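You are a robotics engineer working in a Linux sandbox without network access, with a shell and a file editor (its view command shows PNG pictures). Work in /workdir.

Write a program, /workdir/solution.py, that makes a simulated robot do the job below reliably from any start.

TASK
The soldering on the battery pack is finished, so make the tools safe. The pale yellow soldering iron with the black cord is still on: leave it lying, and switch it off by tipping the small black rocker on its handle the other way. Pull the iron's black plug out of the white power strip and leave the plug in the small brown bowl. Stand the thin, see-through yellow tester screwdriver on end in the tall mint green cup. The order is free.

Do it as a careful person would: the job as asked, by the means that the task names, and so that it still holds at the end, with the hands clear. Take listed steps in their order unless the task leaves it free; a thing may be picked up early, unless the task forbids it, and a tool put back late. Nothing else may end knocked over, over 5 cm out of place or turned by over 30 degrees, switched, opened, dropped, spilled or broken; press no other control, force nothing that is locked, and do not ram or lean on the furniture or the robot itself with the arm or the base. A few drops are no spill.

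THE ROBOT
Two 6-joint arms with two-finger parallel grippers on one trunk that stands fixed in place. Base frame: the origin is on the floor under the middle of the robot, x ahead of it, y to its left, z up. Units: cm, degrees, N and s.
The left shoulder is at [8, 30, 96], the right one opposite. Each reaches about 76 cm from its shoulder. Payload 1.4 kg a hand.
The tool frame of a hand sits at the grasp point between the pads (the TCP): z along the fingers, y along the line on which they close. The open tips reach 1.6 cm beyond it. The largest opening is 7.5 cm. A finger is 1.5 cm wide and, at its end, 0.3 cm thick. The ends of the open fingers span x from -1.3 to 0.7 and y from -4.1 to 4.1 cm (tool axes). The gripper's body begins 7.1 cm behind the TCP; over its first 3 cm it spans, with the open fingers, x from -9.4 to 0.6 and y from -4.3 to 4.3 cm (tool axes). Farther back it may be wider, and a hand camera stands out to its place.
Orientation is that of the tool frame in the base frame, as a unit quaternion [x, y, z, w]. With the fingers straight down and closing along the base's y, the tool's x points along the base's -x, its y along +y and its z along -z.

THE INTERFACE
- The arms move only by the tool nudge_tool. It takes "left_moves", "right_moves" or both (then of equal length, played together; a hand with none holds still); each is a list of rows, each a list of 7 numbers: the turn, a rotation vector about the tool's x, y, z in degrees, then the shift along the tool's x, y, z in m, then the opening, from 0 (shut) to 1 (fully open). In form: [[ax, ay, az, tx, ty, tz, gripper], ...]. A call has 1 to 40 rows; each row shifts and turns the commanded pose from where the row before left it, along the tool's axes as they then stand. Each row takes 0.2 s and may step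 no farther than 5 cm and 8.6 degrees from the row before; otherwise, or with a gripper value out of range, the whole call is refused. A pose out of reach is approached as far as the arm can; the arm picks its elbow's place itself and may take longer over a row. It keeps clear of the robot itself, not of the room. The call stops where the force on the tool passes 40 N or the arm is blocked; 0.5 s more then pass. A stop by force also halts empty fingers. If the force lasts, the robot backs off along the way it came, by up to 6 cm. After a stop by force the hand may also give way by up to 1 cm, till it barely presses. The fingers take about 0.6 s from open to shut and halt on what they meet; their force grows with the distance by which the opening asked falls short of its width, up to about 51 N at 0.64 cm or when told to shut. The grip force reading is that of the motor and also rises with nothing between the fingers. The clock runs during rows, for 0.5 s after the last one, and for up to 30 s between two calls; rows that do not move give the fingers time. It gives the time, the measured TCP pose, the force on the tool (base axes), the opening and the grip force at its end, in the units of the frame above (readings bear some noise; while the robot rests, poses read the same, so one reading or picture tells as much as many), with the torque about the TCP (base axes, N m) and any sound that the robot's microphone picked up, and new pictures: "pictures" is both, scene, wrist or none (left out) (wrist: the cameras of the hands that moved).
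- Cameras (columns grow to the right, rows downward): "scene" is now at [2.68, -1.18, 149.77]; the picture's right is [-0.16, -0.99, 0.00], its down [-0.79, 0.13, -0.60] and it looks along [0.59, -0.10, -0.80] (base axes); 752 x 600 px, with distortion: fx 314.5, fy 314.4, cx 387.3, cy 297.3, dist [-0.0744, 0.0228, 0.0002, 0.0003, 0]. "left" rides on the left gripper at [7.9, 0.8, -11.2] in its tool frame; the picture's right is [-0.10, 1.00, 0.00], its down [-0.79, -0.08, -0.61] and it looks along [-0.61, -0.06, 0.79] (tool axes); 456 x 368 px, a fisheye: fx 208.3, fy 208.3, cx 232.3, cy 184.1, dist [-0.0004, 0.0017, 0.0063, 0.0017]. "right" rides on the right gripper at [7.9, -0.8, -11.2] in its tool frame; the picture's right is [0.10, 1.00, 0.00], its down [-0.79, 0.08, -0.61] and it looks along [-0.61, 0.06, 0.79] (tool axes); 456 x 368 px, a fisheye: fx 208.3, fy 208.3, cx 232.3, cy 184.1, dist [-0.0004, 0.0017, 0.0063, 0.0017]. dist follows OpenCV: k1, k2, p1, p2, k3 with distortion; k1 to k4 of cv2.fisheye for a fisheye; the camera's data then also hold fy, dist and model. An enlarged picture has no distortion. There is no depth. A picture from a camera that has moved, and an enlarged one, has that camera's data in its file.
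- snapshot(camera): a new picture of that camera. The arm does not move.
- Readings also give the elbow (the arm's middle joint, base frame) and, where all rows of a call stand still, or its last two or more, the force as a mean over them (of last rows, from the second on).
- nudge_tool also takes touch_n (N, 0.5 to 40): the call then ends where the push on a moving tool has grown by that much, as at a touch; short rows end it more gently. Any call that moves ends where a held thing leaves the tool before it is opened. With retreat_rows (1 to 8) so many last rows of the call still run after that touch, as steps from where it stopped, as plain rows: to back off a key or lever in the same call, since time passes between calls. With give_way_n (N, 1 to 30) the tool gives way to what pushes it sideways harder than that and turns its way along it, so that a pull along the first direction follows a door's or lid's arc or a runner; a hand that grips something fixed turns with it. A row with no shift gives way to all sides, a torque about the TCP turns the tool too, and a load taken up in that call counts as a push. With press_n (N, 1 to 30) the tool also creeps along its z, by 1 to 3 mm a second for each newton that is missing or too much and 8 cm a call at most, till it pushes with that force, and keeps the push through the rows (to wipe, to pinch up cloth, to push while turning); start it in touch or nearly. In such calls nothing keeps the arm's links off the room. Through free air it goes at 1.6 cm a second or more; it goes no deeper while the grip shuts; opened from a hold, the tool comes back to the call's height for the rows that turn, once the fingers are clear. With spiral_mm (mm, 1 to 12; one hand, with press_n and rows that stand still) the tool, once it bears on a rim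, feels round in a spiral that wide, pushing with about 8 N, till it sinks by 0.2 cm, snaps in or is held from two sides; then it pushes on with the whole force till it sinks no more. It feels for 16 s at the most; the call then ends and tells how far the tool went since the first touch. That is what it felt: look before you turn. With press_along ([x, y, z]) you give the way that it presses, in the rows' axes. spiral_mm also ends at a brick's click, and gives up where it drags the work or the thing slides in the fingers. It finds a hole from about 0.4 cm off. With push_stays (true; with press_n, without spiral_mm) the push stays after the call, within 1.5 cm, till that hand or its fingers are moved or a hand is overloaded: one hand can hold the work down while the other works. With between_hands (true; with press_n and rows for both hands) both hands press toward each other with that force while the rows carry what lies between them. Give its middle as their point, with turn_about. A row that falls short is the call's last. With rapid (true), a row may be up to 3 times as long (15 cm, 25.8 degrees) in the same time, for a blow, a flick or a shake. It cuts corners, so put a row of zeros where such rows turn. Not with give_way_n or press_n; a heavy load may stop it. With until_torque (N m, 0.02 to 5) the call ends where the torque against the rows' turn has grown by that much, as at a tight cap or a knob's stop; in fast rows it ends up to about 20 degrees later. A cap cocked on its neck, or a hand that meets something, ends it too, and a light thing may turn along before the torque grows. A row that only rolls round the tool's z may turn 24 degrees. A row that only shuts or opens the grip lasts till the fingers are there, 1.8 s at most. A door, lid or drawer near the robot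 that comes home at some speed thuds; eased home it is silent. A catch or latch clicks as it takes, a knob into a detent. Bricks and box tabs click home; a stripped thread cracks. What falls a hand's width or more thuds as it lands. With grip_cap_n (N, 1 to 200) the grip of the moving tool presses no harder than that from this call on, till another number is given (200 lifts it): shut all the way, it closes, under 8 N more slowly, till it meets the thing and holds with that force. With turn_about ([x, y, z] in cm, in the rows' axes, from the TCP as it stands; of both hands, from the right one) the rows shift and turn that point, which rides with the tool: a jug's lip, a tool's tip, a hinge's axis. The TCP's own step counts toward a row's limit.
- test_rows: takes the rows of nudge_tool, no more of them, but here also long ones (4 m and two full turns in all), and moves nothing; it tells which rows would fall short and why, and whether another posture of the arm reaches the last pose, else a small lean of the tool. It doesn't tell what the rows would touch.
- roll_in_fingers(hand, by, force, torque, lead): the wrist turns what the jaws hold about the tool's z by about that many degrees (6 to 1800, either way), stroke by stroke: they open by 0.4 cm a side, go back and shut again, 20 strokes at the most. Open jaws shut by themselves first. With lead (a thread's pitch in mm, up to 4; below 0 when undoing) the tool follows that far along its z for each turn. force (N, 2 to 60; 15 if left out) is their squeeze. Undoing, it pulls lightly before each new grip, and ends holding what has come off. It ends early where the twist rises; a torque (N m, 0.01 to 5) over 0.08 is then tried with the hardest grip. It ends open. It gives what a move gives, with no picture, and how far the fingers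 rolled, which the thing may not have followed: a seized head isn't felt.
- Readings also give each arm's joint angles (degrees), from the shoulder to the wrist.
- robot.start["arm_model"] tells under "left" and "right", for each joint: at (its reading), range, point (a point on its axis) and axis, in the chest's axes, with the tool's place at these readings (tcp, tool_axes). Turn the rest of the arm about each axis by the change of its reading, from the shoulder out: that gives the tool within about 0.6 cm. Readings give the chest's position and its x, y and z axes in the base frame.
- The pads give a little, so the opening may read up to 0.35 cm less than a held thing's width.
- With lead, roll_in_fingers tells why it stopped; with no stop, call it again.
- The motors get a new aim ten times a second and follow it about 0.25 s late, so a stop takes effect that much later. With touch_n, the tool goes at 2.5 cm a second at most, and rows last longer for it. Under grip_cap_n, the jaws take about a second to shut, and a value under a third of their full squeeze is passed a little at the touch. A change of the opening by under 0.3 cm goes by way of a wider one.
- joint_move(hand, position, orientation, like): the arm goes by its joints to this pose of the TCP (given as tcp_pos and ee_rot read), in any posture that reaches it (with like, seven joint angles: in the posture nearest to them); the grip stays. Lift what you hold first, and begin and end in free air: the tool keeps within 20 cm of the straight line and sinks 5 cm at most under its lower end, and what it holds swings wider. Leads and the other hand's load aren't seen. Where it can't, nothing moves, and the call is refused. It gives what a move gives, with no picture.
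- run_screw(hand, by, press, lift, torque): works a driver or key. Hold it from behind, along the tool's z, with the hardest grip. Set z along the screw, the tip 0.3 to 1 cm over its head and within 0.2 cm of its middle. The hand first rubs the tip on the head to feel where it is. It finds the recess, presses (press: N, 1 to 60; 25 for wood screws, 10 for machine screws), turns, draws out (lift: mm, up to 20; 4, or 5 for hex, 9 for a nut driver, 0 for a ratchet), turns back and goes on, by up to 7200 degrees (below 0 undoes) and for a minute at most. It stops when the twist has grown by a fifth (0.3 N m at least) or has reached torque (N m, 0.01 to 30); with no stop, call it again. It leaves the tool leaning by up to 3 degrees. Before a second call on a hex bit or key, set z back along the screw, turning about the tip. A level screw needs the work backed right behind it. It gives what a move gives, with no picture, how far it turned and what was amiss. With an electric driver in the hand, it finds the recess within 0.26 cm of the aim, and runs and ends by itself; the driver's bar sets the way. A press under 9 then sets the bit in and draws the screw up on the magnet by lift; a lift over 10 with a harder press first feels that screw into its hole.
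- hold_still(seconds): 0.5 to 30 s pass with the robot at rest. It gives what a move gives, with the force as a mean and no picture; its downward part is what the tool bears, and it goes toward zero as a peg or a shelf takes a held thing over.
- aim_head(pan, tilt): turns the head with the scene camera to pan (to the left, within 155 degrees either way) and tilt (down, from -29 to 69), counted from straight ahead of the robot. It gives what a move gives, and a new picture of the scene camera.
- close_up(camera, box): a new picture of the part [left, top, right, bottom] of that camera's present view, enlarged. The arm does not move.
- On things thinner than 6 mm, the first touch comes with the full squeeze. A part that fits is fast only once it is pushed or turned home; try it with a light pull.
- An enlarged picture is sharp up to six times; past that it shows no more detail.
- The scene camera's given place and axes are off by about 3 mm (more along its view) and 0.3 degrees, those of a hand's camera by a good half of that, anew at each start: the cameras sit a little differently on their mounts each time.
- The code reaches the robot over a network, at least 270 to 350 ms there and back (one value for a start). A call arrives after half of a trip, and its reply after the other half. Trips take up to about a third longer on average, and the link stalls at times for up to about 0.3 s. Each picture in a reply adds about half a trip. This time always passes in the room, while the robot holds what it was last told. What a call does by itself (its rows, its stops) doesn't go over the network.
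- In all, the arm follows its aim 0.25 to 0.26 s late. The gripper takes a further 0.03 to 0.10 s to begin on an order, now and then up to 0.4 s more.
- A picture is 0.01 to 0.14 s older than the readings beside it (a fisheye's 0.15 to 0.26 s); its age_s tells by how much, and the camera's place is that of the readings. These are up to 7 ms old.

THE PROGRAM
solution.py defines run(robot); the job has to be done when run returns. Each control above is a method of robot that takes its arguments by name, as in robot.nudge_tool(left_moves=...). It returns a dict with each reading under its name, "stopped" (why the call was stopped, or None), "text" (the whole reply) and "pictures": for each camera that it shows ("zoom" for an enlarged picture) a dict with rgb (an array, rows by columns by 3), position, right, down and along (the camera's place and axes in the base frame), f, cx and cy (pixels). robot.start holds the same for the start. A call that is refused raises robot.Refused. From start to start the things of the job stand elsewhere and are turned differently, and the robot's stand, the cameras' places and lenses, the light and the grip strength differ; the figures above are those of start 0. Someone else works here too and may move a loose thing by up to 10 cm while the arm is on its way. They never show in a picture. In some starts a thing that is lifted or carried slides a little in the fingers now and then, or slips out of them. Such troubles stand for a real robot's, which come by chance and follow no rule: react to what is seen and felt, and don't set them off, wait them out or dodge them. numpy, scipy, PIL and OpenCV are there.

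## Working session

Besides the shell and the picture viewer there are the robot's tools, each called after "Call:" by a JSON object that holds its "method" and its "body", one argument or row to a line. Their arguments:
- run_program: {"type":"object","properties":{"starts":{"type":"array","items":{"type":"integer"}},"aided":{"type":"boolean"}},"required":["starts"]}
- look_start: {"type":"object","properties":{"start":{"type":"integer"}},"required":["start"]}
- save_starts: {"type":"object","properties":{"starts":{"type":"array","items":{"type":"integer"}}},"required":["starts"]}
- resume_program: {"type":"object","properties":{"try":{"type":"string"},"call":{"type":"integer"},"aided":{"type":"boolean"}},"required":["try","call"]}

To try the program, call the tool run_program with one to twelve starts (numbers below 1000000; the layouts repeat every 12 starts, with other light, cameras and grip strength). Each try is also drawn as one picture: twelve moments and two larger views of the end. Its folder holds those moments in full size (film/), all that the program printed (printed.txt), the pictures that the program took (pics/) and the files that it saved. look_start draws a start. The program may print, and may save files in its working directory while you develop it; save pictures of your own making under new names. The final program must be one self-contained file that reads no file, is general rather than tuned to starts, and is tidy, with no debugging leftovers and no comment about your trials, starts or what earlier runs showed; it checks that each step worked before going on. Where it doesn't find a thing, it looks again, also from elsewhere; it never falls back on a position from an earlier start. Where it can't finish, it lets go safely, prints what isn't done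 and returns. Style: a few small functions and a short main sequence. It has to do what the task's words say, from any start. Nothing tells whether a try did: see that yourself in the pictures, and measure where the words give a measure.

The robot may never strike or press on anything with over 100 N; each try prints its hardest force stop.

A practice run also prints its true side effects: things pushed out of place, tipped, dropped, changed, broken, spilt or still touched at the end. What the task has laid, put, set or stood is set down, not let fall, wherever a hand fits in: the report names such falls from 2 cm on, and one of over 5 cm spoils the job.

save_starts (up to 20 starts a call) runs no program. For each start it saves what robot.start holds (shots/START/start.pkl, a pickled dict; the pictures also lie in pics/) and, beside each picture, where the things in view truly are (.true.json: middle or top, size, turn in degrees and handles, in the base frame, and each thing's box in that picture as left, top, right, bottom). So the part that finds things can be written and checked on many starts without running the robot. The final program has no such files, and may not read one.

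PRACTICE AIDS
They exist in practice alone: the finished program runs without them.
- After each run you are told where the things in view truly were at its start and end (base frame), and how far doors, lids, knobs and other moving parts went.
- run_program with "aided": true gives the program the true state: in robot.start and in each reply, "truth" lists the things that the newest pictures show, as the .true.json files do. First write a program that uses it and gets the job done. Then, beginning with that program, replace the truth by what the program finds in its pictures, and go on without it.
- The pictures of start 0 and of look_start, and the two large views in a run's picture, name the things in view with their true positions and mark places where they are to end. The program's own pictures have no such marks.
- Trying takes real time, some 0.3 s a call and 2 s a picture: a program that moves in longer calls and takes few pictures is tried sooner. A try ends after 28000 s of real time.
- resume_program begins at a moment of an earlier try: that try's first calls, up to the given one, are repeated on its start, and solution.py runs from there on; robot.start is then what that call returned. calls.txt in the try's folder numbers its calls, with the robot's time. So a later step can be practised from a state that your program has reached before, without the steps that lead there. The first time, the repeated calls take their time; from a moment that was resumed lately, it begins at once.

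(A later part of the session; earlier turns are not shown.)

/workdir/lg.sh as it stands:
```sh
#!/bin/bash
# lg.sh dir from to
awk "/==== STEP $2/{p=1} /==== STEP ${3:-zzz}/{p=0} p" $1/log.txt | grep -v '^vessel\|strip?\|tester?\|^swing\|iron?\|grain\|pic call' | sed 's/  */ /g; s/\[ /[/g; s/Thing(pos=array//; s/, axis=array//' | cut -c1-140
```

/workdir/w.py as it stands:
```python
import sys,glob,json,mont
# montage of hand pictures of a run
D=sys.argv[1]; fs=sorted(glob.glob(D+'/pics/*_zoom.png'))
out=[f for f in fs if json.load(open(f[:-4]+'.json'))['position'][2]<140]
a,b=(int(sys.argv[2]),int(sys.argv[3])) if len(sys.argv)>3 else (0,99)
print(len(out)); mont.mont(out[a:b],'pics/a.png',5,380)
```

```bash
cd /workdir; sed -n 1,380p main.py
```

```text
"""Make the soldering tools safe: iron off, its plug in the bowl, the tester in the cup.

Things are found by colour and shape in the head camera's pictures. The hands' readings are
corrected by matching the bench's grain between the head camera and the hand cameras.
Lengths are in cm and angles in degrees, in the base frame unless said otherwise.
"""
from collections import namedtuple
from itertools import product

import cv2
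import numpy as np
from scipy.optimize import least_squares, minimize
from scipy.spatial.transform import Rotation

UP = np.array([0.0, 0.0, 1.0])
BENCH = 75.0                # height of the bench top
CLUTTER = 4.7               # height of the things that lie about on it
ROCKER = BENCH + 2.45       # middle of the rocker on the lying iron
STRIP = BENCH + 3.1         # top of the power strip
CELL = 0.08                 # size of a pixel in the flattened views

# Colours as (hue, saturation, value) from and to.
MINT = (135, 0.14, 0.25), (190, 0.6, 1)
BROWN = (8, 0.37, 0.12), (34, 0.9, 0.75)
YELLOW = (49, 0.5, 0.25), (72, 1, 1)
PALE_YELLOW = (34, 0.17, 0.45), (68, 0.65, 1)
ORANGE = (10, 0.58, 0.4), (37, 1, 1)
WHITE = (0, 0, 0.5), (360, 0.22, 1)

Vessel = namedtuple("Vessel", "colour foot rim height")
CUP = Vessel(MINT, 3.3, 3.65, 9.2)
BOWL = Vessel(BROWN, 3.5, 4.5, 2.7)
Thing = namedtuple("Thing", "pos axis")
Rod = namedtuple("Rod", "foot axis length")     # a held thing in the tool frame; its axis points to its foot
TESTER, PLUG = 14.8, 5.7                        # lengths

# The arm: upper arm, forearm, wrist link, and the wrist's centre in the tool frame.
UPPER, FORE, LINK, WRIST = 26.4, 25.24, 7.4, np.array([-4.4, 0, -16.65])
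JOINT_LOW = np.array([-120, -88, 0, -74.2, -88, -118])
JOINT_HIGH = np.array([120, 118, 161, 101.8, 88, 118])
FOLDED = np.array([5, 75, 85, 0])
USUAL_ERROR = np.array([0.7, 0.7, 0.4, 3, 3, 3])    # of the readings: shift and turn
# Points on the hand's outside in the tool frame: the shut fingers, then body, motor and camera.
FINGERS = np.array([[x, side * y, z] for side in (-1, 1) for x, y, z in
                    [(0.55, 0.3, 1.6), (-0.6, 0.3, 1.6), (-1.4, 0.4, 0.9), (-2.3, 0.5, 0), (-3.4, 0.7, -1.1),
                     (-4.5, 1, -2.2), (-5.6, 1.4, -3.3), (0.6, 0.6, 0), (0.6, 1.2, -2), (0.6, 2, -4)]])
BODY = np.array([*product((-9.6, -7, -4.4, -2, 0.6), (-4.5, -2.2, 0, 2.2, 4.5), (-6.6, -9.5)),
                 *product((-7.5, -4.4, -1.3), (-3, 0, 3), (-12, -16, -20)),
                 *product((1.5, 3.5, 5.5), (0,), (-11.8,)),
                 *product((6.8, 9.8), (-1.9, 0, 1.9), (-11.8,)),
                 *product((8.3,), (-1.9, 0, 1.9), (-10.3, -13.3))])


class Setback(Exception):
    """This go at a step has failed; the step is begun afresh."""


def need(value, otherwise):
    if value is None or value is False or value is np.False_:
        raise Setback(otherwise)
    return value


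def turn(axes, angles):
    return Rotation.from_euler(axes, angles, degrees=True)


def heading(vector):
    return np.degrees(np.arctan2(vector[1], vector[0]))


def apart(a, b):
    return np.linalg.norm((a - b)[..., :2], axis=-1)


def choices(*ranges):
    return np.array(list(product(*ranges)), float).T


# ---------------------------------------------------------------- pictures

def project(pic, points):
    """Pixel coordinates of points; those behind the camera land far outside the picture."""
    x, y, z = np.moveaxis((points - pic["position"]) @ np.array([pic["right"], pic["down"], pic["along"]]).T, -1, 0)
    radius = np.hypot(x, y) + 1e-9
    out = np.arctan2(radius, z) if pic.get("model") == "fisheye" else radius / np.maximum(z, radius / 5)
    k = pic.get("dist", [])[:4 if pic.get("model") == "fisheye" else 2]
    scale = pic["f"] * out / radius * (1 + sum(c * out ** (2 * i + 2) for i, c in enumerate(k)))
    return np.stack([x * scale + pic["cx"], y * scale + pic["cy"]], -1)


def sheet(centre, half, axes=np.eye(3)[:2]):
    """A square grid of points on a plane, level unless other axes are given."""
    ticks = np.arange(-half, half, CELL)
    return centre + ticks[:, None, None] * axes[0] + ticks[None, :, None] * axes[1]


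def flatten(pics, grid):
    """What the pictures show at the grid's points, as RGB from 0 to 1; black where unseen."""
    image = np.zeros(grid.shape, np.float32)
    for pic in pics:
        pixels = project(pic, grid).astype(np.float32)
        seen = ((pixels > 1) & (pixels < np.array(pic["rgb"].shape[1::-1]) - 2)).all(-1)
        image[seen] = cv2.remap(pic["rgb"].astype(np.float32) / 255, pixels, None, cv2.INTER_LINEAR)[seen]
    return image


def coloured(image, colour):
    hsv = cv2.cvtColor(cv2.GaussianBlur(image, (0, 0), 0.8), cv2.COLOR_RGB2HSV)
    return ((hsv >= colour[0]) & (hsv <= colour[1])).all(-1)


def morph(mask, operation, size):
    disc = cv2.getStructuringElement(cv2.MORPH_ELLIPSE, (int(size / CELL) | 1,) * 2)
    return cv2.morphologyEx(mask.astype(np.uint8), operation, disc) > 0


def blobs(mask, least, most):
    """Masks of the connected patches with an area in this range (cm2), largest first."""
    _, labels, stats, _ = cv2.connectedComponentsWithStats(mask.astype(np.uint8))
    areas = stats[:, cv2.CC_STAT_AREA] * CELL ** 2
    return [labels == i for i in np.argsort(-areas) if i and least < areas[i] < most]


def hull(mask):
    outline = cv2.convexHull(cv2.findNonZero(mask.astype(np.uint8)))
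    return cv2.fillConvexPoly(np.zeros(mask.shape, np.uint8), outline, 1) > 0


def extent(points):
    """Middle, long axis, length and mean width of a flat patch of grid points."""
    mean = points.mean(0)
    axis = np.linalg.svd(points - mean, full_matrices=False)[2][0]
    low, high = np.percentile((points - mean) @ axis, [0.2, 99.8])
    return mean + axis * (low + high) / 2, axis, high - low, len(points) * CELL ** 2 / (high - low)


def level(grid, height):
    return grid * [1, 1, 0] + height * UP


# ---------------------------------------------------------------- finding things

def outside(vessel, centre, points, eye):
    """How far points of a level plane lie outside the outline that a vessel has from this eye."""
    part = np.linspace(0, 1, 7).reshape(-1, *[1] * (points.ndim - 1))
    scale = (eye[2] - points[..., 2]) / (eye[2] - BENCH - part * vessel.height)
    radii = vessel.foot + part * (vessel.rim - vessel.foot)
    return (apart(points, eye + (centre - eye) * scale[..., None]) - radii * scale).min(0)


def find_vessel(vessel, pics, area):
    """The foot's middle of the cup or the bowl, by fitting its outline to a patch of its colour."""
    def cover(xy, points):
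        return np.clip(0.5 - outside(vessel, np.r_[xy, BENCH], points, pics[0]["position"]) / 0.3, 0, 1).sum()

    grid, fits = level(area, BENCH + vessel.height), []
    for blob in blobs(morph(coloured(flatten(pics, grid), vessel.colour), cv2.MORPH_CLOSE, 1.3), 20, 200):
        points = grid[::2, ::2][hull(blob)[::2, ::2]]
        first = points.mean(0)[:2] + [[0, 0], [2, 0], [0, 2]]
        fit = minimize(lambda xy: -cover(xy, points), first[0], method="Nelder-Mead", options={"initial_simplex": first})
        whole = cover(fit.x, sheet(np.r_[fit.x, BENCH + vessel.height], 14)[::2, ::2])
        fits.append((-fit.fun / (whole + len(points) + fit.fun), *fit.x))
    dbg("vessel", vessel.height, np.round(sorted(fits)[::-1][:3], 2).tolist())  #DBG
    return np.r_[max(fits)[1:], BENCH] if fits and max(fits)[0] > 0.8 else None


def find_cup(pics, area):
    return find_vessel(CUP, pics, area)


def find_bowl(pics, area):
    return find_vessel(BOWL, pics, area)


def find_tester(pics, area):
    """The lying tester: its middle, and its axis from the handle to the tip."""
    grid = level(area, BENCH + 0.65)
    for blob in blobs(morph(coloured(flatten(pics, grid), YELLOW), cv2.MORPH_CLOSE, 0.6), 5, 22):
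        middle, axis, length, width = extent(grid[blob])
        dbg("tester?", middle, axis, length, width)  #DBG
        if 9.5 < length < 14 and width < 1.6:
            axis = axis * np.sign((middle - grid[blob].mean(0)) @ axis)
            return Thing(middle + axis * (TESTER / 2 - 0.7 - length / 2), axis)
    return None


def find_rocker(pics, area):
    """The rocker on the iron's handle: its middle, and its axis toward the 'off' end by the cord."""
    grid, patch = level(area, ROCKER), sheet(np.zeros(3), 1.24)
    image = flatten(pics, grid)
    for blob in blobs(morph(coloured(image, PALE_YELLOW), cv2.MORPH_OPEN, 0.3), 11, 30):
        handle = hull(blob)
        middle, axis, length, width = extent(grid[handle])
        dark = handle * np.clip(2.8 - 3.3 * image.max(-1) / np.median(image[blob].max(-1)), 0, 1)
        shape = (abs(patch @ axis) < 0.95) & (abs(patch @ np.cross(axis, UP)) < 0.6)
        share = cv2.filter2D(dark, -1, shape / shape.sum())
        rocker = grid[share >= 0.93 * share.max()].mean(0)
        dbg("iron?", middle, axis, length, width, share.max(), blob.sum() / handle.sum(), apart(rocker, middle))  #DBG
        if 8 < length < 11.5 and 1.8 < width < 3.4 and share.max() > 0.6 and 1 < apart(rocker, middle) < 3.2:
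            return Thing(rocker, axis * np.sign((rocker - middle) @ axis))
    return None


def lamp_is_dark(pics, rocker):
    """The pilot lamp at the handle's front glows white while the iron is on, and is orange when off."""
    image = flatten(pics, sheet(rocker.pos - 6.4 * rocker.axis, 1.2))
    handle = morph(morph(image.max(-1) > 0.6 * image.max(), cv2.MORPH_CLOSE, 0.9), cv2.MORPH_ERODE, 0.25)
    dbg("lamp", (coloured(image, ORANGE) & handle).sum() * CELL ** 2)  #DBG
    return (coloured(image, ORANGE) & handle).sum() * CELL ** 2 > 0.03


def find_plug(pics, area):
    """The plug standing in the strip: where to hold it, and the axis along the strip."""
    grid = level(area, STRIP)
    image = flatten(pics, grid)
    for blob in blobs(morph(coloured(image, WHITE), cv2.MORPH_CLOSE, 0.8), 90, 450):
        strip = hull(blob)
        _, (a, b), angle = cv2.minAreaRect(cv2.findNonZero(strip.astype(np.uint8)))
        along = turn("z", -angle if a < b else 90 - angle).apply([1, 0, 0])
        dark = morph(strip & (image.max(-1) < 0.5 * np.median(image[blob].max(-1))), cv2.MORPH_OPEN, 1.3)
        plugs = blobs(dark, 2.5, 14)
        dbg("strip?", grid[strip].mean(0), along, a * CELL, b * CELL, [p.sum() * CELL ** 2 for p in plugs])  #DBG
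        if 18 < max(a, b) * CELL < 36 and max(a, b) > 2 * min(a, b) and plugs:
            points, back = grid[plugs[0]], np.cross(along, UP)
            back *= np.sign((points[0] - pics[0]["position"]) @ back)
            depth = points @ back - (points @ back).min()
            return Thing(points[depth < 0.6].mean(0) + 0.45 * back + 1.6 * UP, along)
    return None


def plug_in_bowl(pics, bowl):
    grid = sheet(bowl + 1.2 * UP, 4)
    image = flatten(pics, grid)
    black = morph((image[..., 0] < 1.25 * image[..., 2]) & (apart(grid, bowl) < 3.9), cv2.MORPH_OPEN, 1.0)
    dbg("in bowl", black.sum() * CELL ** 2)  #DBG
    return bool(blobs(black, 2.5, 20))


def tester_in_cup(pics, cup):
    grid = sheet(cup + CUP.height * UP, 4)
    yellow = coloured(flatten(pics, grid), YELLOW) & (apart(grid, cup) < CUP.rim)
    dbg("in cup", yellow.sum() * CELL ** 2)  #DBG
    return yellow.sum() * CELL ** 2 > 0.4


# ---------------------------------------------------------------- the bench

def grain(image):
    """The fine texture of a flattened view, whatever its brightness."""
    grey = np.log(image.mean(-1) + 0.03)
    return np.clip(cv2.GaussianBlur(grey, (0, 0), 1.2) - cv2.GaussianBlur(grey, (0, 0), 5), -0.08, 0.15)


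def moved(pic, tcp, error):
    """A hand's picture, put right by an error of the readings: a shift, and a turn about the TCP."""
    rot = Rotation.from_rotvec(error[3:], degrees=True)
    axes = {name: rot.apply(pic[name]) for name in ("right", "down", "along")}
    return dict(pic, position=tcp + error[:3] + rot.apply(pic["position"] - tcp), **axes)


def match_grain(image, reference, usable, search):
    """Pairs of pixels at which the two flattened views show the same grain."""
    usable = usable & morph(image.any(-1) & reference.any(-1), cv2.MORPH_ERODE, 3.5)
    image, reference, pairs, far = grain(image), grain(reference), [], 20 + search
    for i, j in product(range(far, len(image) - far, 12), repeat=2):
        if usable[i, j]:
            scores = cv2.matchTemplate(reference[i - far:i + far, j - far:j + far],
                                       image[i - 20:i + 20, j - 20:j + 20], cv2.TM_CCOEFF_NORMED)
            _, score, _, (dj, di) = cv2.minMaxLoc(scores)
            if score > 0.45 and 0 < di < 2 * search and 0 < dj < 2 * search:
                pairs.append([(i, j), (i + di - search, j + dj - search)])
    pairs = np.array(pairs)
    if len(pairs) >= 20:
        pairs = pairs[cv2.findHomography(pairs[:, 0], pairs[:, 1], cv2.RANSAC, 2)[1].ravel() > 0]
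    dbg("  grain", search, len(pairs)) if search < 6 or len(pairs) < 20 else 0  #DBG
    return pairs


class Bench:
    """The bench as the head camera last saw it with the arms out of the way."""

    def __init__(self, robot):
        self.robot, self.vessels, self.tallest = robot, {}, 7.5
        self.area = sheet(BENCH * UP, 1)
        self.room = np.zeros(self.area.shape[:2])

    def survey(self, pan):
        """Take close-ups of the bench, and map its cup, its bowl and the room between the other things."""
        self.pan, self.view = pan, self.robot.aim_head(pan=pan, tilt=52)["pictures"]["scene"]
        self.area = sheet(turn("z", pan).apply([54, 0, BENCH]), 46)
        u, v = project(self.view, self.area.mean((0, 1)))
        self.pics = [self.zoom(u + du, v + dv) for du, dv in product((-88, 88), (-50, 70))]
        self.map()

    def map(self):
        image = cv2.GaussianBlur(flatten(self.pics, self.area), (0, 0), 2) + 0.01
        tone = np.log(np.dstack([image[..., 0] / image[..., 2], image[..., 1]]))
        bare = (np.abs(tone - np.median(tone[image.min(-1) > 0.02], 0)) < [0.13, 0.6]).all(-1)
        self.bare = bare = morph(morph(bare, cv2.MORPH_OPEN, 0.5), cv2.MORPH_CLOSE, 1.2)
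        for vessel in (CUP, BOWL):
            centre = find_vessel(vessel, self.pics, self.area)
            if centre is not None:
                self.vessels[vessel] = centre
                bare = bare | (outside(vessel, centre, self.area, self.pics[0]["position"]) < 1.5)
        self.room = cv2.distanceTransform(bare.astype(np.uint8), cv2.DIST_L2, 5) * CELL
        dbgimg("room", np.where(bare[..., None], image * 2, image + [0.4, 0, 0])[::-2, ::-2])  #DBG

    def cells(self, points):
        return tuple(np.clip(((points - self.area[0, 0]) / CELL).astype(int), 0, len(self.area) - 1)[..., i] for i in (0, 1))

    def zoom(self, u, v):
        box = [int(u - 90), int(v - 72), int(u + 90), int(v + 72)]
        return self.robot.close_up(camera="scene", box=box)["pictures"]["zoom"]

    def look_at(self, point):
        return self.zoom(*project(self.view, point))

    def locate(self, pic, tcp, error):
        """The error of a hand's readings at which its picture agrees with the bench's grain."""
        ahead = pic["along"] * (pic["position"][2] - BENCH) / max(-pic["along"][2], 0.8)
        grid = sheet(level(pic["position"] + ahead, BENCH), 22)
        reference, usable = flatten(self.pics, grid), morph(self.bare[self.cells(grid)], cv2.MORPH_ERODE, 2)
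        for search in (40, 12, 5):
            guess = moved(pic, tcp, error)
            pairs = match_grain(flatten([guess], grid), reference, usable, search)
            if len(pairs) < 20:
                return None
            pixels, points = project(guess, grid[tuple(pairs[:, 0].T)]), grid[tuple(pairs[:, 1].T)]
            noise = pic["f"] * 0.0005 * np.sqrt(len(pairs))
            error = least_squares(lambda e: np.r_[(project(moved(pic, tcp, e), points) - pixels).ravel() / noise,
                                                  e / USUAL_ERROR], error).x
        return error if np.abs(error / USUAL_ERROR).max() < 3 else None

    def clearance(self, points, clutter):
        """Each point's gap to the bench, to the walls of the cup and the bowl, and to clutter of this height."""
        height = points[..., 2] - BENCH
        gap = np.minimum(np.maximum(self.room[self.cells(points)], height - clutter), height + 1)
        for vessel, centre in self.vessels.items():
            wall = np.interp(height, [0, vessel.height], [vessel.foot, vessel.rim])
            gap = np.minimum(gap, np.hypot(apart(points, centre) - wall, np.maximum(height - vessel.height, 0)) - 0.3)
        return gap


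# ---------------------------------------------------------------- the arms

class Arm:
    """One arm, moved by poses as they truly are: its readings plus their measured error."""

    def __init__(self, robot, side, bench):
        self.robot, self.side, self.bench, self.reply = robot, side, bench, robot.start
        self.base = np.array([6.0, 30.0 if side == "left" else -30.0, 96.0])
        self.error, self.opening, self.held, self.parked = np.zeros(6), 1.0, None, False
        self.aim = self.pos, self.rot

    @property
    def shift_error(self):
        return self.error[:3]

    @property
    def turn_error(self):
        return Rotation.from_rotvec(self.error[3:], degrees=True)

    @property
    def pos(self):
        return self.reply[self.side + "_tcp_pos"] + self.shift_error

    @property
    def rot(self):
        return self.turn_error * Rotation.from_quat(self.reply[self.side + "_ee_rot"])

    @property
    def width(self):
        return self.reply[self.side + "_gripper_width"]

    @property
    def angles(self):
        return self.joints(self.pos, self.rot)[0][0]

    def joints(self, pos, rot):
```

```bash
cd /workdir; sed -n 381,900p main.py
```

```text
        """Joint angles for hand poses, and how many degrees each pose keeps from the arm's limits."""
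        rot = self.turn_error.inv() * rot
        x, y, z = np.atleast_2d(pos - self.shift_error + rot.apply(WRIST) - self.base).T
        yaw = np.arctan2(y, x)
        pitch, swing, roll = (Rotation.from_euler("z", -yaw[:, None]) * rot).as_euler("YXZ").T
        out, z = np.hypot(x, y) - 2 - LINK * np.sin(pitch), z - LINK * np.cos(pitch)
        elbow = np.arccos(np.clip((out ** 2 + z ** 2 - UPPER ** 2 - FORE ** 2) / (2 * UPPER * FORE), -1, 1))
        shoulder = np.arctan2(out, z) - np.arctan2(FORE * np.sin(elbow), UPPER + FORE * np.cos(elbow))
        angles = np.degrees(np.c_[yaw, shoulder, elbow, pitch % (2 * np.pi) - shoulder - elbow, swing, roll])
        spare = np.minimum(angles - JOINT_LOW, JOINT_HIGH - angles).min(1)
        return angles, np.minimum(spare, 6 * (UPPER + FORE - np.hypot(out, z)))

    def poses(self, angles):
        pitches, links = np.radians(np.cumsum(angles[:, 1:4], 1)), [UPPER, FORE, LINK]
        wrist = np.c_[2 + np.sin(pitches) @ links, np.zeros(len(angles)), np.cos(pitches) @ links]
        yaw = turn("z", angles[:, :1])
        rot = yaw * turn("YXZ", np.c_[angles[:, 1:4].sum(1), angles[:, 4:]])
        return self.base + yaw.apply(wrist) - rot.apply(WRIST) + self.shift_error, self.turn_error * rot

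    def gap(self, points, pos, rot, clutter):
        """For each hand pose, the least clearance of these points of the tool frame."""
        return self.bench.clearance(np.einsum("nij,kj->nki", rot.as_matrix(), points) + pos[:, None], clutter).min(1)

    def rate(self, pos, rot, lift, opening):
        """How safe hand poses are, up to 2: in reach, also when lifted, and clear of everything."""
        spare = np.minimum(self.joints(pos, rot)[1], self.joints(pos + lift * UP, rot)[1]) / 4
        return np.min([spare, self.gap(BODY, pos, rot, CLUTTER), 2 * self.gap(fingers(opening), pos, rot, -9)], 0).clip(max=2)

    def send(self, steps):
        """Play rows of turns and shifts; False if the arm was stopped or fell short."""
        rows = [[*map(float, step), self.opening] for step in steps]
        for first in range(0, len(rows), 40):
            self.reply = self.robot.nudge_tool(**{self.side + "_moves": rows[first:first + 40]})
            dbgmove(self, len(rows))  #DBG
            if self.reply["stopped"] or "out of reach" in self.reply["text"]:
                self.aim = self.pos - self.shift_error, self.turn_error.inv() * self.rot
                return False
        return True

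    def follow(self, pos, rot, pace, keep):
        """Go along a dense path from the present pose, at up to `pace` cm a row.

        The soft arm trails its aim; `keep` tells how much of the aim's lead is left at the end.
        """
        pos, rot, left = pos - self.shift_error, self.turn_error.inv() * rot, np.linspace(1, keep, len(pos))[:, None]
        pos = pos + left * (self.aim[0] - pos[0])
        rot = Rotation.from_rotvec(left * (self.aim[1] * rot[0].inv()).as_rotvec()) * rot
        turns = np.degrees((rot[:-1].inv() * rot[1:]).magnitude())
        way = np.r_[0, np.cumsum(np.maximum(np.linalg.norm(np.diff(pos, axis=0), axis=1), turns / 1.8))]
        ease = (1 - np.cos(np.linspace(0, np.pi, int(1.6 * way[-1] / pace) + 3))) / 2
        stops = np.minimum(np.searchsorted(way, ease * way[-1]), len(way) - 1)
        pos, rot = pos[stops], rot[stops]
        self.aim, self.parked = (pos[-1], rot[-1]), False
        free = self.send(np.c_[(rot[:-1].inv() * rot[1:]).as_rotvec(degrees=True), rot[:-1].inv().apply(np.diff(pos, axis=0)) / 100])
        if self.held and self.width < 0.2:
            self.held = None
            raise Setback("it slipped out of the fingers")
        return free

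    def line(self, pos, rot=None, pace=1.5, keep=1):
        part = np.linspace(0, 1, 300)[:, None]
        change = np.zeros(3) if rot is None else (self.rot.inv() * rot).as_rotvec()
        return self.follow(self.pos + part * (pos - self.pos), self.rot * Rotation.from_rotvec(part * change), pace, keep)

    def descend(self, pos, rot, heights, within):
        """Come down on a pose by way of these heights, and make up for what the soft joints leave short."""
        for i, height in enumerate([*heights, *heights[-1:] * 4]):
            goal = pos + min(height, max(self.pos[2] - pos[2], 0)) * UP
            if i >= len(heights) and np.linalg.norm(self.pos - goal) < within:
                return
            need(self.line(goal, rot), "the hand was stopped")

    def swing(self, goal):
        """Go to these joint angles, with the shoulder raised on the way as far as is needed to pass."""
        start, part, paths = self.angles, np.linspace(0, 1, 400), []
        held = [self.held.foot - self.held.axis * d for d in np.arange(0, self.held.length, 2)] if self.held else []
        for rise in (0, 4, 8, 12, 17, 23, 30):
            angles = start + (goal - start) * np.interp(part, [rise / 200, 1 - rise / 200], [0, 1])[:, None]
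            angles[:, 1] -= np.interp(part, [0, 0.25, 0.75, 1], [0, rise, rise, 0])
            pos, rot = self.poses(angles)
            gap = self.gap(np.array([*fingers(self.width), *BODY, *held]), pos, rot, self.bench.tallest)
            wanted = np.minimum(np.minimum(gap[0] + apart(pos, pos[0]), gap[-1] + apart(pos, pos[-1])), 3.5)
            paths.append((min((gap - wanted).min(), -0.4) - rise / 1000, rise, pos, rot))
        score, rise, pos, rot = max(paths, key=lambda path: path[0])
        dbg("swing", start, goal, rise, score)  #DBG
        need(self.follow(pos, rot, 2.6 if self.held else 3.8, keep=0), "the arm was stopped on its way")

    def travel(self, pos, rot):
        goal = self.joints(pos, rot)[0][0]
        if self.parked:
            self.swing(np.r_[goal[0], FOLDED, goal[5]])
        self.swing(goal)

    def park(self):
        """Rise, fold the arm and turn it out of the head camera's view."""
        if not self.parked:
            if self.pos[2] < BENCH + 12:
                self.line(self.pos + (BENCH + 13 - self.pos[2]) * UP, keep=0)
            if self.angles[1] > 15:
                self.swing(np.r_[self.angles[0], FOLDED, self.angles[5]])
            self.swing(np.r_[45 if self.side == "left" else -70, FOLDED, 0])
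            self.parked = True

    def grip(self, width):
        self.held, self.opening = None, width / 7.5
        self.send(np.zeros((5, 6)))

    def look(self):
        """A picture from the hand, with its true place; the readings' error is measured by it."""
        pic = self.robot.close_up(camera=self.side, box=[100, 0, 360, 208])["pictures"]["zoom"]
        tcp = self.pos - self.shift_error
        found = self.bench.locate(pic, tcp, self.error)
        if found is not None:
            self.error = found
        dbg("look", self.side, found is not None, self.error, "tcp", tcp)  #DBG
        return moved(pic, tcp, self.error)


def fingers(opening):
    return FINGERS + np.sign(FINGERS) * [0, opening / 2, 0]


class Workplace:
    def __init__(self, robot):
        self.bench = Bench(robot)
        self.arms = [Arm(robot, side, self.bench) for side in ("right", "left")]

    def find(self, finder, name):
        """Look for a thing with the head, turning it to the sides if need be."""
        for pan in (-12, 15, -40):
            if pan != self.bench.pan:
                self.bench.survey(pan)
            found = finder(self.bench.pics, self.bench.area)
            dbg("FOUND", name, found)  #DBG
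            if found is not None:
                return found
        raise Setback(f"the {name} is not to be seen")

    def survey(self):
        for arm in self.arms:
            arm.park()
        self.bench.survey(-12)

    def carrier(self):
        return next((arm for arm in self.arms if arm.held), None)


def best(arm, pos, rot, lift, opening, cost):
    """The safest of these hand poses, their cost counted in."""
    safety = arm.rate(pos, rot, lift, opening)
    i = np.argmax(safety - cost - 5 * (safety < 0.3))
    dbg("best", arm.side, pos[i], heading(rot[i].apply(UP)), np.degrees(np.arccos(-rot[i].apply(UP)[2])), arm.joints(pos[i], rot[i])[0][0], safety[i], cost[i])  #DBG
    need(safety[i] > 0, "there is no safe way for the hand")
    return pos[i], rot[i]


def pointing(headings, tilts):
    """Hand orientations: the fingers lean from straight down by the tilt, toward the heading."""
    return turn("ZY", np.c_[headings, 180 - tilts])


def recheck(arm, finder, near):
    """Look at a thing again from close by, as it may have been moved in the meantime."""
    area = sheet(near, 18)
    found = finder([arm.look()], area)
    found = finder([arm.bench.look_at(near)], area) if found is None else found
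    dbg("RECHECK", found)  #DBG
    return need(found, "it is no longer where it was")


def standing(rod, centre, leans, offset):
    """Hand poses that put a rod's foot on a vessel's floor, off the middle by more the more it leans."""
    spin, lean, toward = choices(range(0, 360, 10), leans, range(0, 360, 30))
    tipped = turn("ZYZ", np.c_[toward, lean, -toward])
    rot = tipped * turn("z", spin[:, None]) * Rotation.align_vectors([-UP], [rod.axis])[0]
    foot = centre + 0.5 * UP - tipped.apply(UP) * [offset, offset, 0]
    return foot - rot.apply(rod.foot), rot, lean


# ---------------------------------------------------------------- the steps

def switch_off(place):
    rocker = place.find(find_rocker, "iron")
    if lamp_is_dark(place.bench.pics, rocker):
        return True
    arm = place.arms[0]
    side, twist, tilt = choices((-90, 90), range(-30, 31, 10), (0, 10, 20))

    def plan(rocker):
        rot = pointing(heading(rocker.axis) + side + twist, tilt)
        touch = rocker.pos + 0.55 * rocker.axis + 0.15 * UP
        return best(arm, touch - rot.apply(1.6 * UP), rot, 7, 0, abs(twist) / 40 + tilt / 20)

    arm.grip(0)
    pos, rot = plan(rocker)
    arm.travel(pos + 7 * UP, rot)
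    seen = recheck(arm, find_rocker, rocker.pos)
    need(apart(seen.pos, rocker.pos) < 2, "the iron was moved")
    arm.descend(pos, rot, [2.5], 0.5)
    pos, rot = plan(recheck(arm, find_rocker, rocker.pos))
    arm.descend(pos, rot, [1.3, 0.7], 0.12)
    for _ in range(6):
        need(arm.line(level(pos, max(arm.pos[2] - 0.45, pos[2] - 0.7)), pace=0.4), "the hand was stopped")
        if "click" in arm.reply["text"]:
            break
    dbgpic(arm, [180, 110, 280, 190])  #DBG
    return False


def pull_plug(place):
    plug = place.find(find_plug, "plug")
    arm = place.arms[0]
    bearing, tilt = choices(range(-90, 91, 3), range(20, 66, 2))

    def plan():
        rot = pointing(bearing, tilt)
        askew = abs((bearing - heading(plug.axis) + 45) % 90 - 45)
        return best(arm, plug.pos - rot.apply(0.4 * UP), rot, 9, 5, askew / 20 + tilt / 200)

    arm.grip(5)
    pos, rot = plan()
    arm.travel(pos + 8 * UP, rot)
    arm.look()
    arm.descend(*plan(), [5], 0.6)
    arm.look()
    pos, rot = plan()
    arm.descend(pos, rot, [2.5, 1, 0], 0.3)
    arm.grip(0)
    dbgpic(arm, [160, 100, 300, 212])  #DBG
    need(1.2 < arm.width < 3, "the fingers missed the plug")
    arm.held = Rod(arm.rot.inv().apply(plug.pos - 3 * UP - arm.pos), arm.rot.inv().apply(-UP), PLUG)
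    arm.line(arm.pos + 9 * UP, pace=0.8)
    need(arm.pos[2] > pos[2] + 2.5, "the plug did not come out")
    return arm


def unplug(place):
    bowl = place.find(find_bowl, "bowl")
    if not place.carrier() and plug_in_bowl(place.bench.pics, bowl):
        return True
    arm = place.carrier() or pull_plug(place)

    def plan(bowl):
        pos, rot, lean = standing(arm.held, bowl, (0, 15, 25, 35, 45), 3.8)
        across = np.abs(rot.apply([0, 1, 0])[:, 2])
        return best(arm, pos, rot, 8, arm.width + 1.2, across / 2 - lean / 40 + (lean < 20))

    pos, rot = plan(bowl)
    arm.travel(pos + 8 * UP, rot)
    seen = recheck(arm, find_bowl, bowl)
    need(apart(seen, bowl) < 1.5, "the bowl was moved")
    arm.descend(pos, rot, [3.5, 1.2, 0], 0.4)
    dbgpic(arm, [130, 70, 330, 230])  #DBG
    arm.grip(arm.width + 1.4)
    dbgpic(arm, [130, 70, 330, 230])  #DBG
    return False


def take_tester(place, cup):
    tester = place.find(find_tester, "tester")

    def plan(tester, arms):
        options = []
        twist, bank = choices((-10, 0, 10), (-12, -6, 0, 6, 12))
        for arm, end, facing, tilt in product(arms, (1, -1), (0, 180), range(-10, 41, 5)):
            axis = end * tester.axis
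            rot = turn("ZXY", np.c_[heading(axis) + twist, bank, np.full(len(bank), 180 - tilt)]) * turn("z", facing)
            way = turn("yz", [tilt - 180, facing]).apply([1, 0, 0])
            depth = 1.6 + 0.55 * (abs(np.sin(np.radians(tilt))) - 1) / np.cos(np.radians(tilt))
            pos = tester.pos - 4.5 * axis - rot.apply(depth * UP)
            score = arm.rate(pos, rot, 7, 3.2) - abs(twist) / 40 - abs(bank) / 30
            i = np.argmax(score)
            if score[i] > -0.5:
                rod = Rod(depth * UP + (4.5 + TESTER / 2) * way, way, TESTER)
                p, r, lean = standing(rod, cup, (0, 8, 16, 24), 4)
                total = min(score[i], np.max(arm.rate(p, r, 12, 3.2) - lean / 30))
                options.append((total - 0.5 * (end < 0) - 0.3 * (facing != 0) - 0.3 * (arm.side == "left"), arm, pos[i], rot[i], rod, (end, facing, tilt, twist[i], bank[i])))
        options.sort(key=lambda o: -o[0])
        dbg("grasps", [(round(o[0], 2), o[1].side, *map(float, o[-1])) for o in options[:4]])  #DBG
        need(bool(options), "there is no safe way to take the tester")
        return options[0][1:5]

    arm, pos, rot, rod = plan(tester, place.arms)
    arm.grip(3.2)
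    arm.travel(pos + 7 * UP, rot)
    seen = recheck(arm, find_tester, tester.pos)
    need(apart(seen.pos, tester.pos) < 2, "the tester was moved")
    arm.descend(pos, rot, [3], 0.5)
    arm.look()
    arm.descend(pos, rot, [1.5, 0.6, 0], 0.2)
    arm.grip(0)
    dbgpic(arm, [130, 70, 330, 230])  #DBG
    need(0.3 < arm.width < 1.9, "the fingers missed the tester")
    arm.held = rod
    arm.line(arm.pos + 7 * UP, keep=0)
    dbgpic(arm, [130, 70, 330, 230])  #DBG
    return arm


def stow_tester(place):
    cup = place.find(find_cup, "cup")
    if not place.carrier() and tester_in_cup(place.bench.pics, cup):
        return True
    arm = place.carrier() or take_tester(place, cup)
    pos, rot, lean = standing(arm.held, cup, (0, 8, 16, 24), 4)
    pos, rot = best(arm, pos, rot, 12, 3.2, lean / 30)
    over = pos + 11 * UP + (cup - pos - rot.apply(arm.held.foot)) * [1, 1, 0]
    arm.travel(over + UP, rot)
    seen = recheck(arm, find_cup, cup)
    dbgpic(arm, [130, 70, 330, 230])  #DBG
    need(apart(seen, cup) < 1.2, "the cup was moved")
    arm.descend(over, rot, [0], 0.7)
    arm.descend(pos, rot, [3, 1, 0], 0.4)
    dbgpic(arm, [130, 70, 330, 230])  #DBG
    arm.grip(3.6)
    arm.line(arm.pos - arm.rot.apply(5 * UP) + 2 * UP)
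    dbgpic(arm, [130, 70, 330, 230])  #DBG
    place.bench.tallest = TESTER
    return False


def run(robot):
    robot = dbgwrap(robot)  #DBG
    place = Workplace(robot)
    place.survey()
    for step in (switch_off, unplug, stow_tester):
        for attempt in range(5):
            dbg("==== STEP", step.__name__, attempt)  #DBG
            try:
                if step(place):
                    break
            except Setback as setback:
                print(f"{step.__name__}: {setback}")
                dbg("SETBACK", setback)  #DBG
                for arm in place.arms:
                    if not arm.held and not arm.parked and arm.width > 0.2:
                        arm.grip(arm.width + 1.5)
            try:
                place.survey()
            except Setback as setback:
                print(f"{step.__name__}: {setback}")
                place.survey()
        else:
            print("Not done:", step.__name__)
```

```bash
cd /workdir; ./lg.sh runs/011_start126 "stow_tester 0" "stow_tester 2"; python3 w.py runs/011_start126 9 30; ls runs/011_start126 runs/011_start126/film
```

```text
==== STEP stow_tester 0
FOUND cup [61.67 -22.53 75. ]
in cup 0.0
FOUND tester ([52.94, 5.71, 75.65])([-0.11, 0.99, -0. ]))
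grasps [(2.0, 'right', 1.0, 0.0, 35.0, 0.0, 0.0), (1.75, 'right', 1.0, 0.0, 40.0, -10.0, 0.0), (1.73, 'right', 1.0, 0.0, 30.0, -10.0, 0.0), 
 mv 148.2 r 5 [16.68 -59.31 101.54] F [0.9 0.7 0. ] w 3.22 
 mv 156.7 r 38 [37.5 -18.45 102.33] F [1.1 -0.5 0.2] w 3.22 
 mv 160.6 r 15 [53.5 0.26 84.12] F [-13.5 -6.4 -0.9] w 3.22 
look right True [0.17 -0.13 -0.32 -1.21 -0.4 2.97] tcp [53.51 0.34 84.74]
RECHECK ([52.94, 5.71, 75.65])([-0.11, 0.99, 0. ]))
 mv 164.2 r 7 [53.82 0.7 80.08] F [-2. -0.9 1.7] w 3.22 
 mv 165.5 r 2 [53.62 0.69 79.69] F [7.3 2.4 2.2] w 3.22 
look right True [0.06 -0.26 -0.3 0.11 -0.69 3.13] tcp [53.45 0.82 80.01]
 mv 167.7 r 3 [53.34 0.42 78.14] F [-10.2 -4.2 1.2] w 3.22 
 mv 169.3 r 2 [53.73 0.52 77.12] F [9.6 3.6 -0.3] w 3.22 
 mv 170.5 r 2 [53.53 0.45 76.65] F [8.4 2.9 1.8] w 3.22 
 mv 172.5 r 5 [53.53 0.47 76.65] F [7.1 1.9 1.2] w 1.4 
 mv 175.6 r 9 [53.61 0.46 83.86] F [-10.5 -4.7 -1.4] w 1.4 
 TRUE tester (53.2, 5.5, 81.5, -84.0, 13) [79.2, 83.8]
best right [60.98 -21.71 88.15] -50.0 55.0 [25.38 57.98 51.36 55.52 53.19 -109.41] 2.0 0.0
 mv 184.7 r 38 [60.89 -21.33 100.52] F [-3.5 -3. -0.5] w 1.4 
 TRUE tester (62.4, -22.7, 95.1, 110.0, 100) [87.6, 102.5]
look right True [0.33 0.17 -0.3 -1.55 4.28 2.84] tcp [60.83 -21.07 100.82]
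RECHECK [61.51 -22.4 75. ]
 mv 188.7 r 4 [61.06 -21.5 97.75] F [6.6 6.5 -0.5] w 1.4 
 mv 190.1 r 3 [61.02 -21.92 98.79] F [1. 1.6 -1.6] w 1.4 
 mv 192.9 r 10 [61.35 -22.27 95.9 ] F [0.4 -0.4 4.4] w 1.4 
 mv 195.8 r 9 [60.86 -21.67 87.43] F [-5.9 -4.5 3.2] w 1.4 
 mv 197.2 r 3 [60.93 -21.72 87.4 ] F [2.2 -0.3 2.7] w 1.4 
 mv 198.4 r 2 [60.84 -21.63 87.45] F [4.5 3.4 -0.6] w 1.4 
 mv 199.6 r 2 [60.83 -21.67 87.5 ] F [-0.7 -0.8 0.1] w 1.4 
 mv 200.8 r 2 [60.83 -21.73 87.66] F [-0.2 -1.9 -1.7] w 1.4 
 mv 202.0 r 2 [60.89 -21.7 87.77] F [3.8 2.4 -2.2] w 1.4 
 TRUE tester (62.8, -24.1, 82.4, 128.0, 108) [75.1, 89.7]
 TRUE cup (58.1, -19.7, 78.4, 43.0, 87) [73.1, 83.8]
 mv 204.4 r 5 [60.9 -21.69 87.94] F [-0.4 -0.1 -1.3] w 3.6 heard: thud
 mv 206.8 r 8 [58.39 -18.68 92.66] F [1.5 0. -2. ] w 3.6 
 TRUE tester (77.6, -20.5, 75.7, 125.0, 135) [74.7, 76.8]
 TRUE cup (57.8, -20.1, 78.4, 43.0, 88) [73.0, 83.7]
 mv 211.9 r 19 [39.97 -15.6 103.87] F [0.1 0.1 2.4] w 3.6 
 mv 220.8 r 49 [20.67 -57.65 101.94] F [0.7 -1.2 1.6] w 3.6 
 mv 223.4 r 49 [17.25 -59.11 101.9 ] F [1.3 -0.2 0.7] w 3.6 
==== STEP stow_tester 1
FOUND cup None
FOUND cup None
FOUND cup None
SETBACK the cup is not to be seen
17
runs/011_start126:
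calls.txt
film
film.png
log.txt
pics
printed.txt
room_1.jpg
room_10.jpg
room_11.jpg
room_12.jpg
room_13.jpg
room_14.jpg
room_15.jpg
room_16.jpg
room_17.jpg
room_18.jpg
room_2.jpg
room_3.jpg
room_4.jpg
room_5.jpg
room_6.jpg
room_7.jpg
room_8.jpg
room_9.jpg
solution.py

runs/011_start126/film:
00_0s.png
01_23s.png
02_47s.png
03_69s.png
04_97s.png
05_126s.png
06_157s.png
07_196s.png
08_231s.png
09_259s.png
10_286s.png
11_308s.png
```

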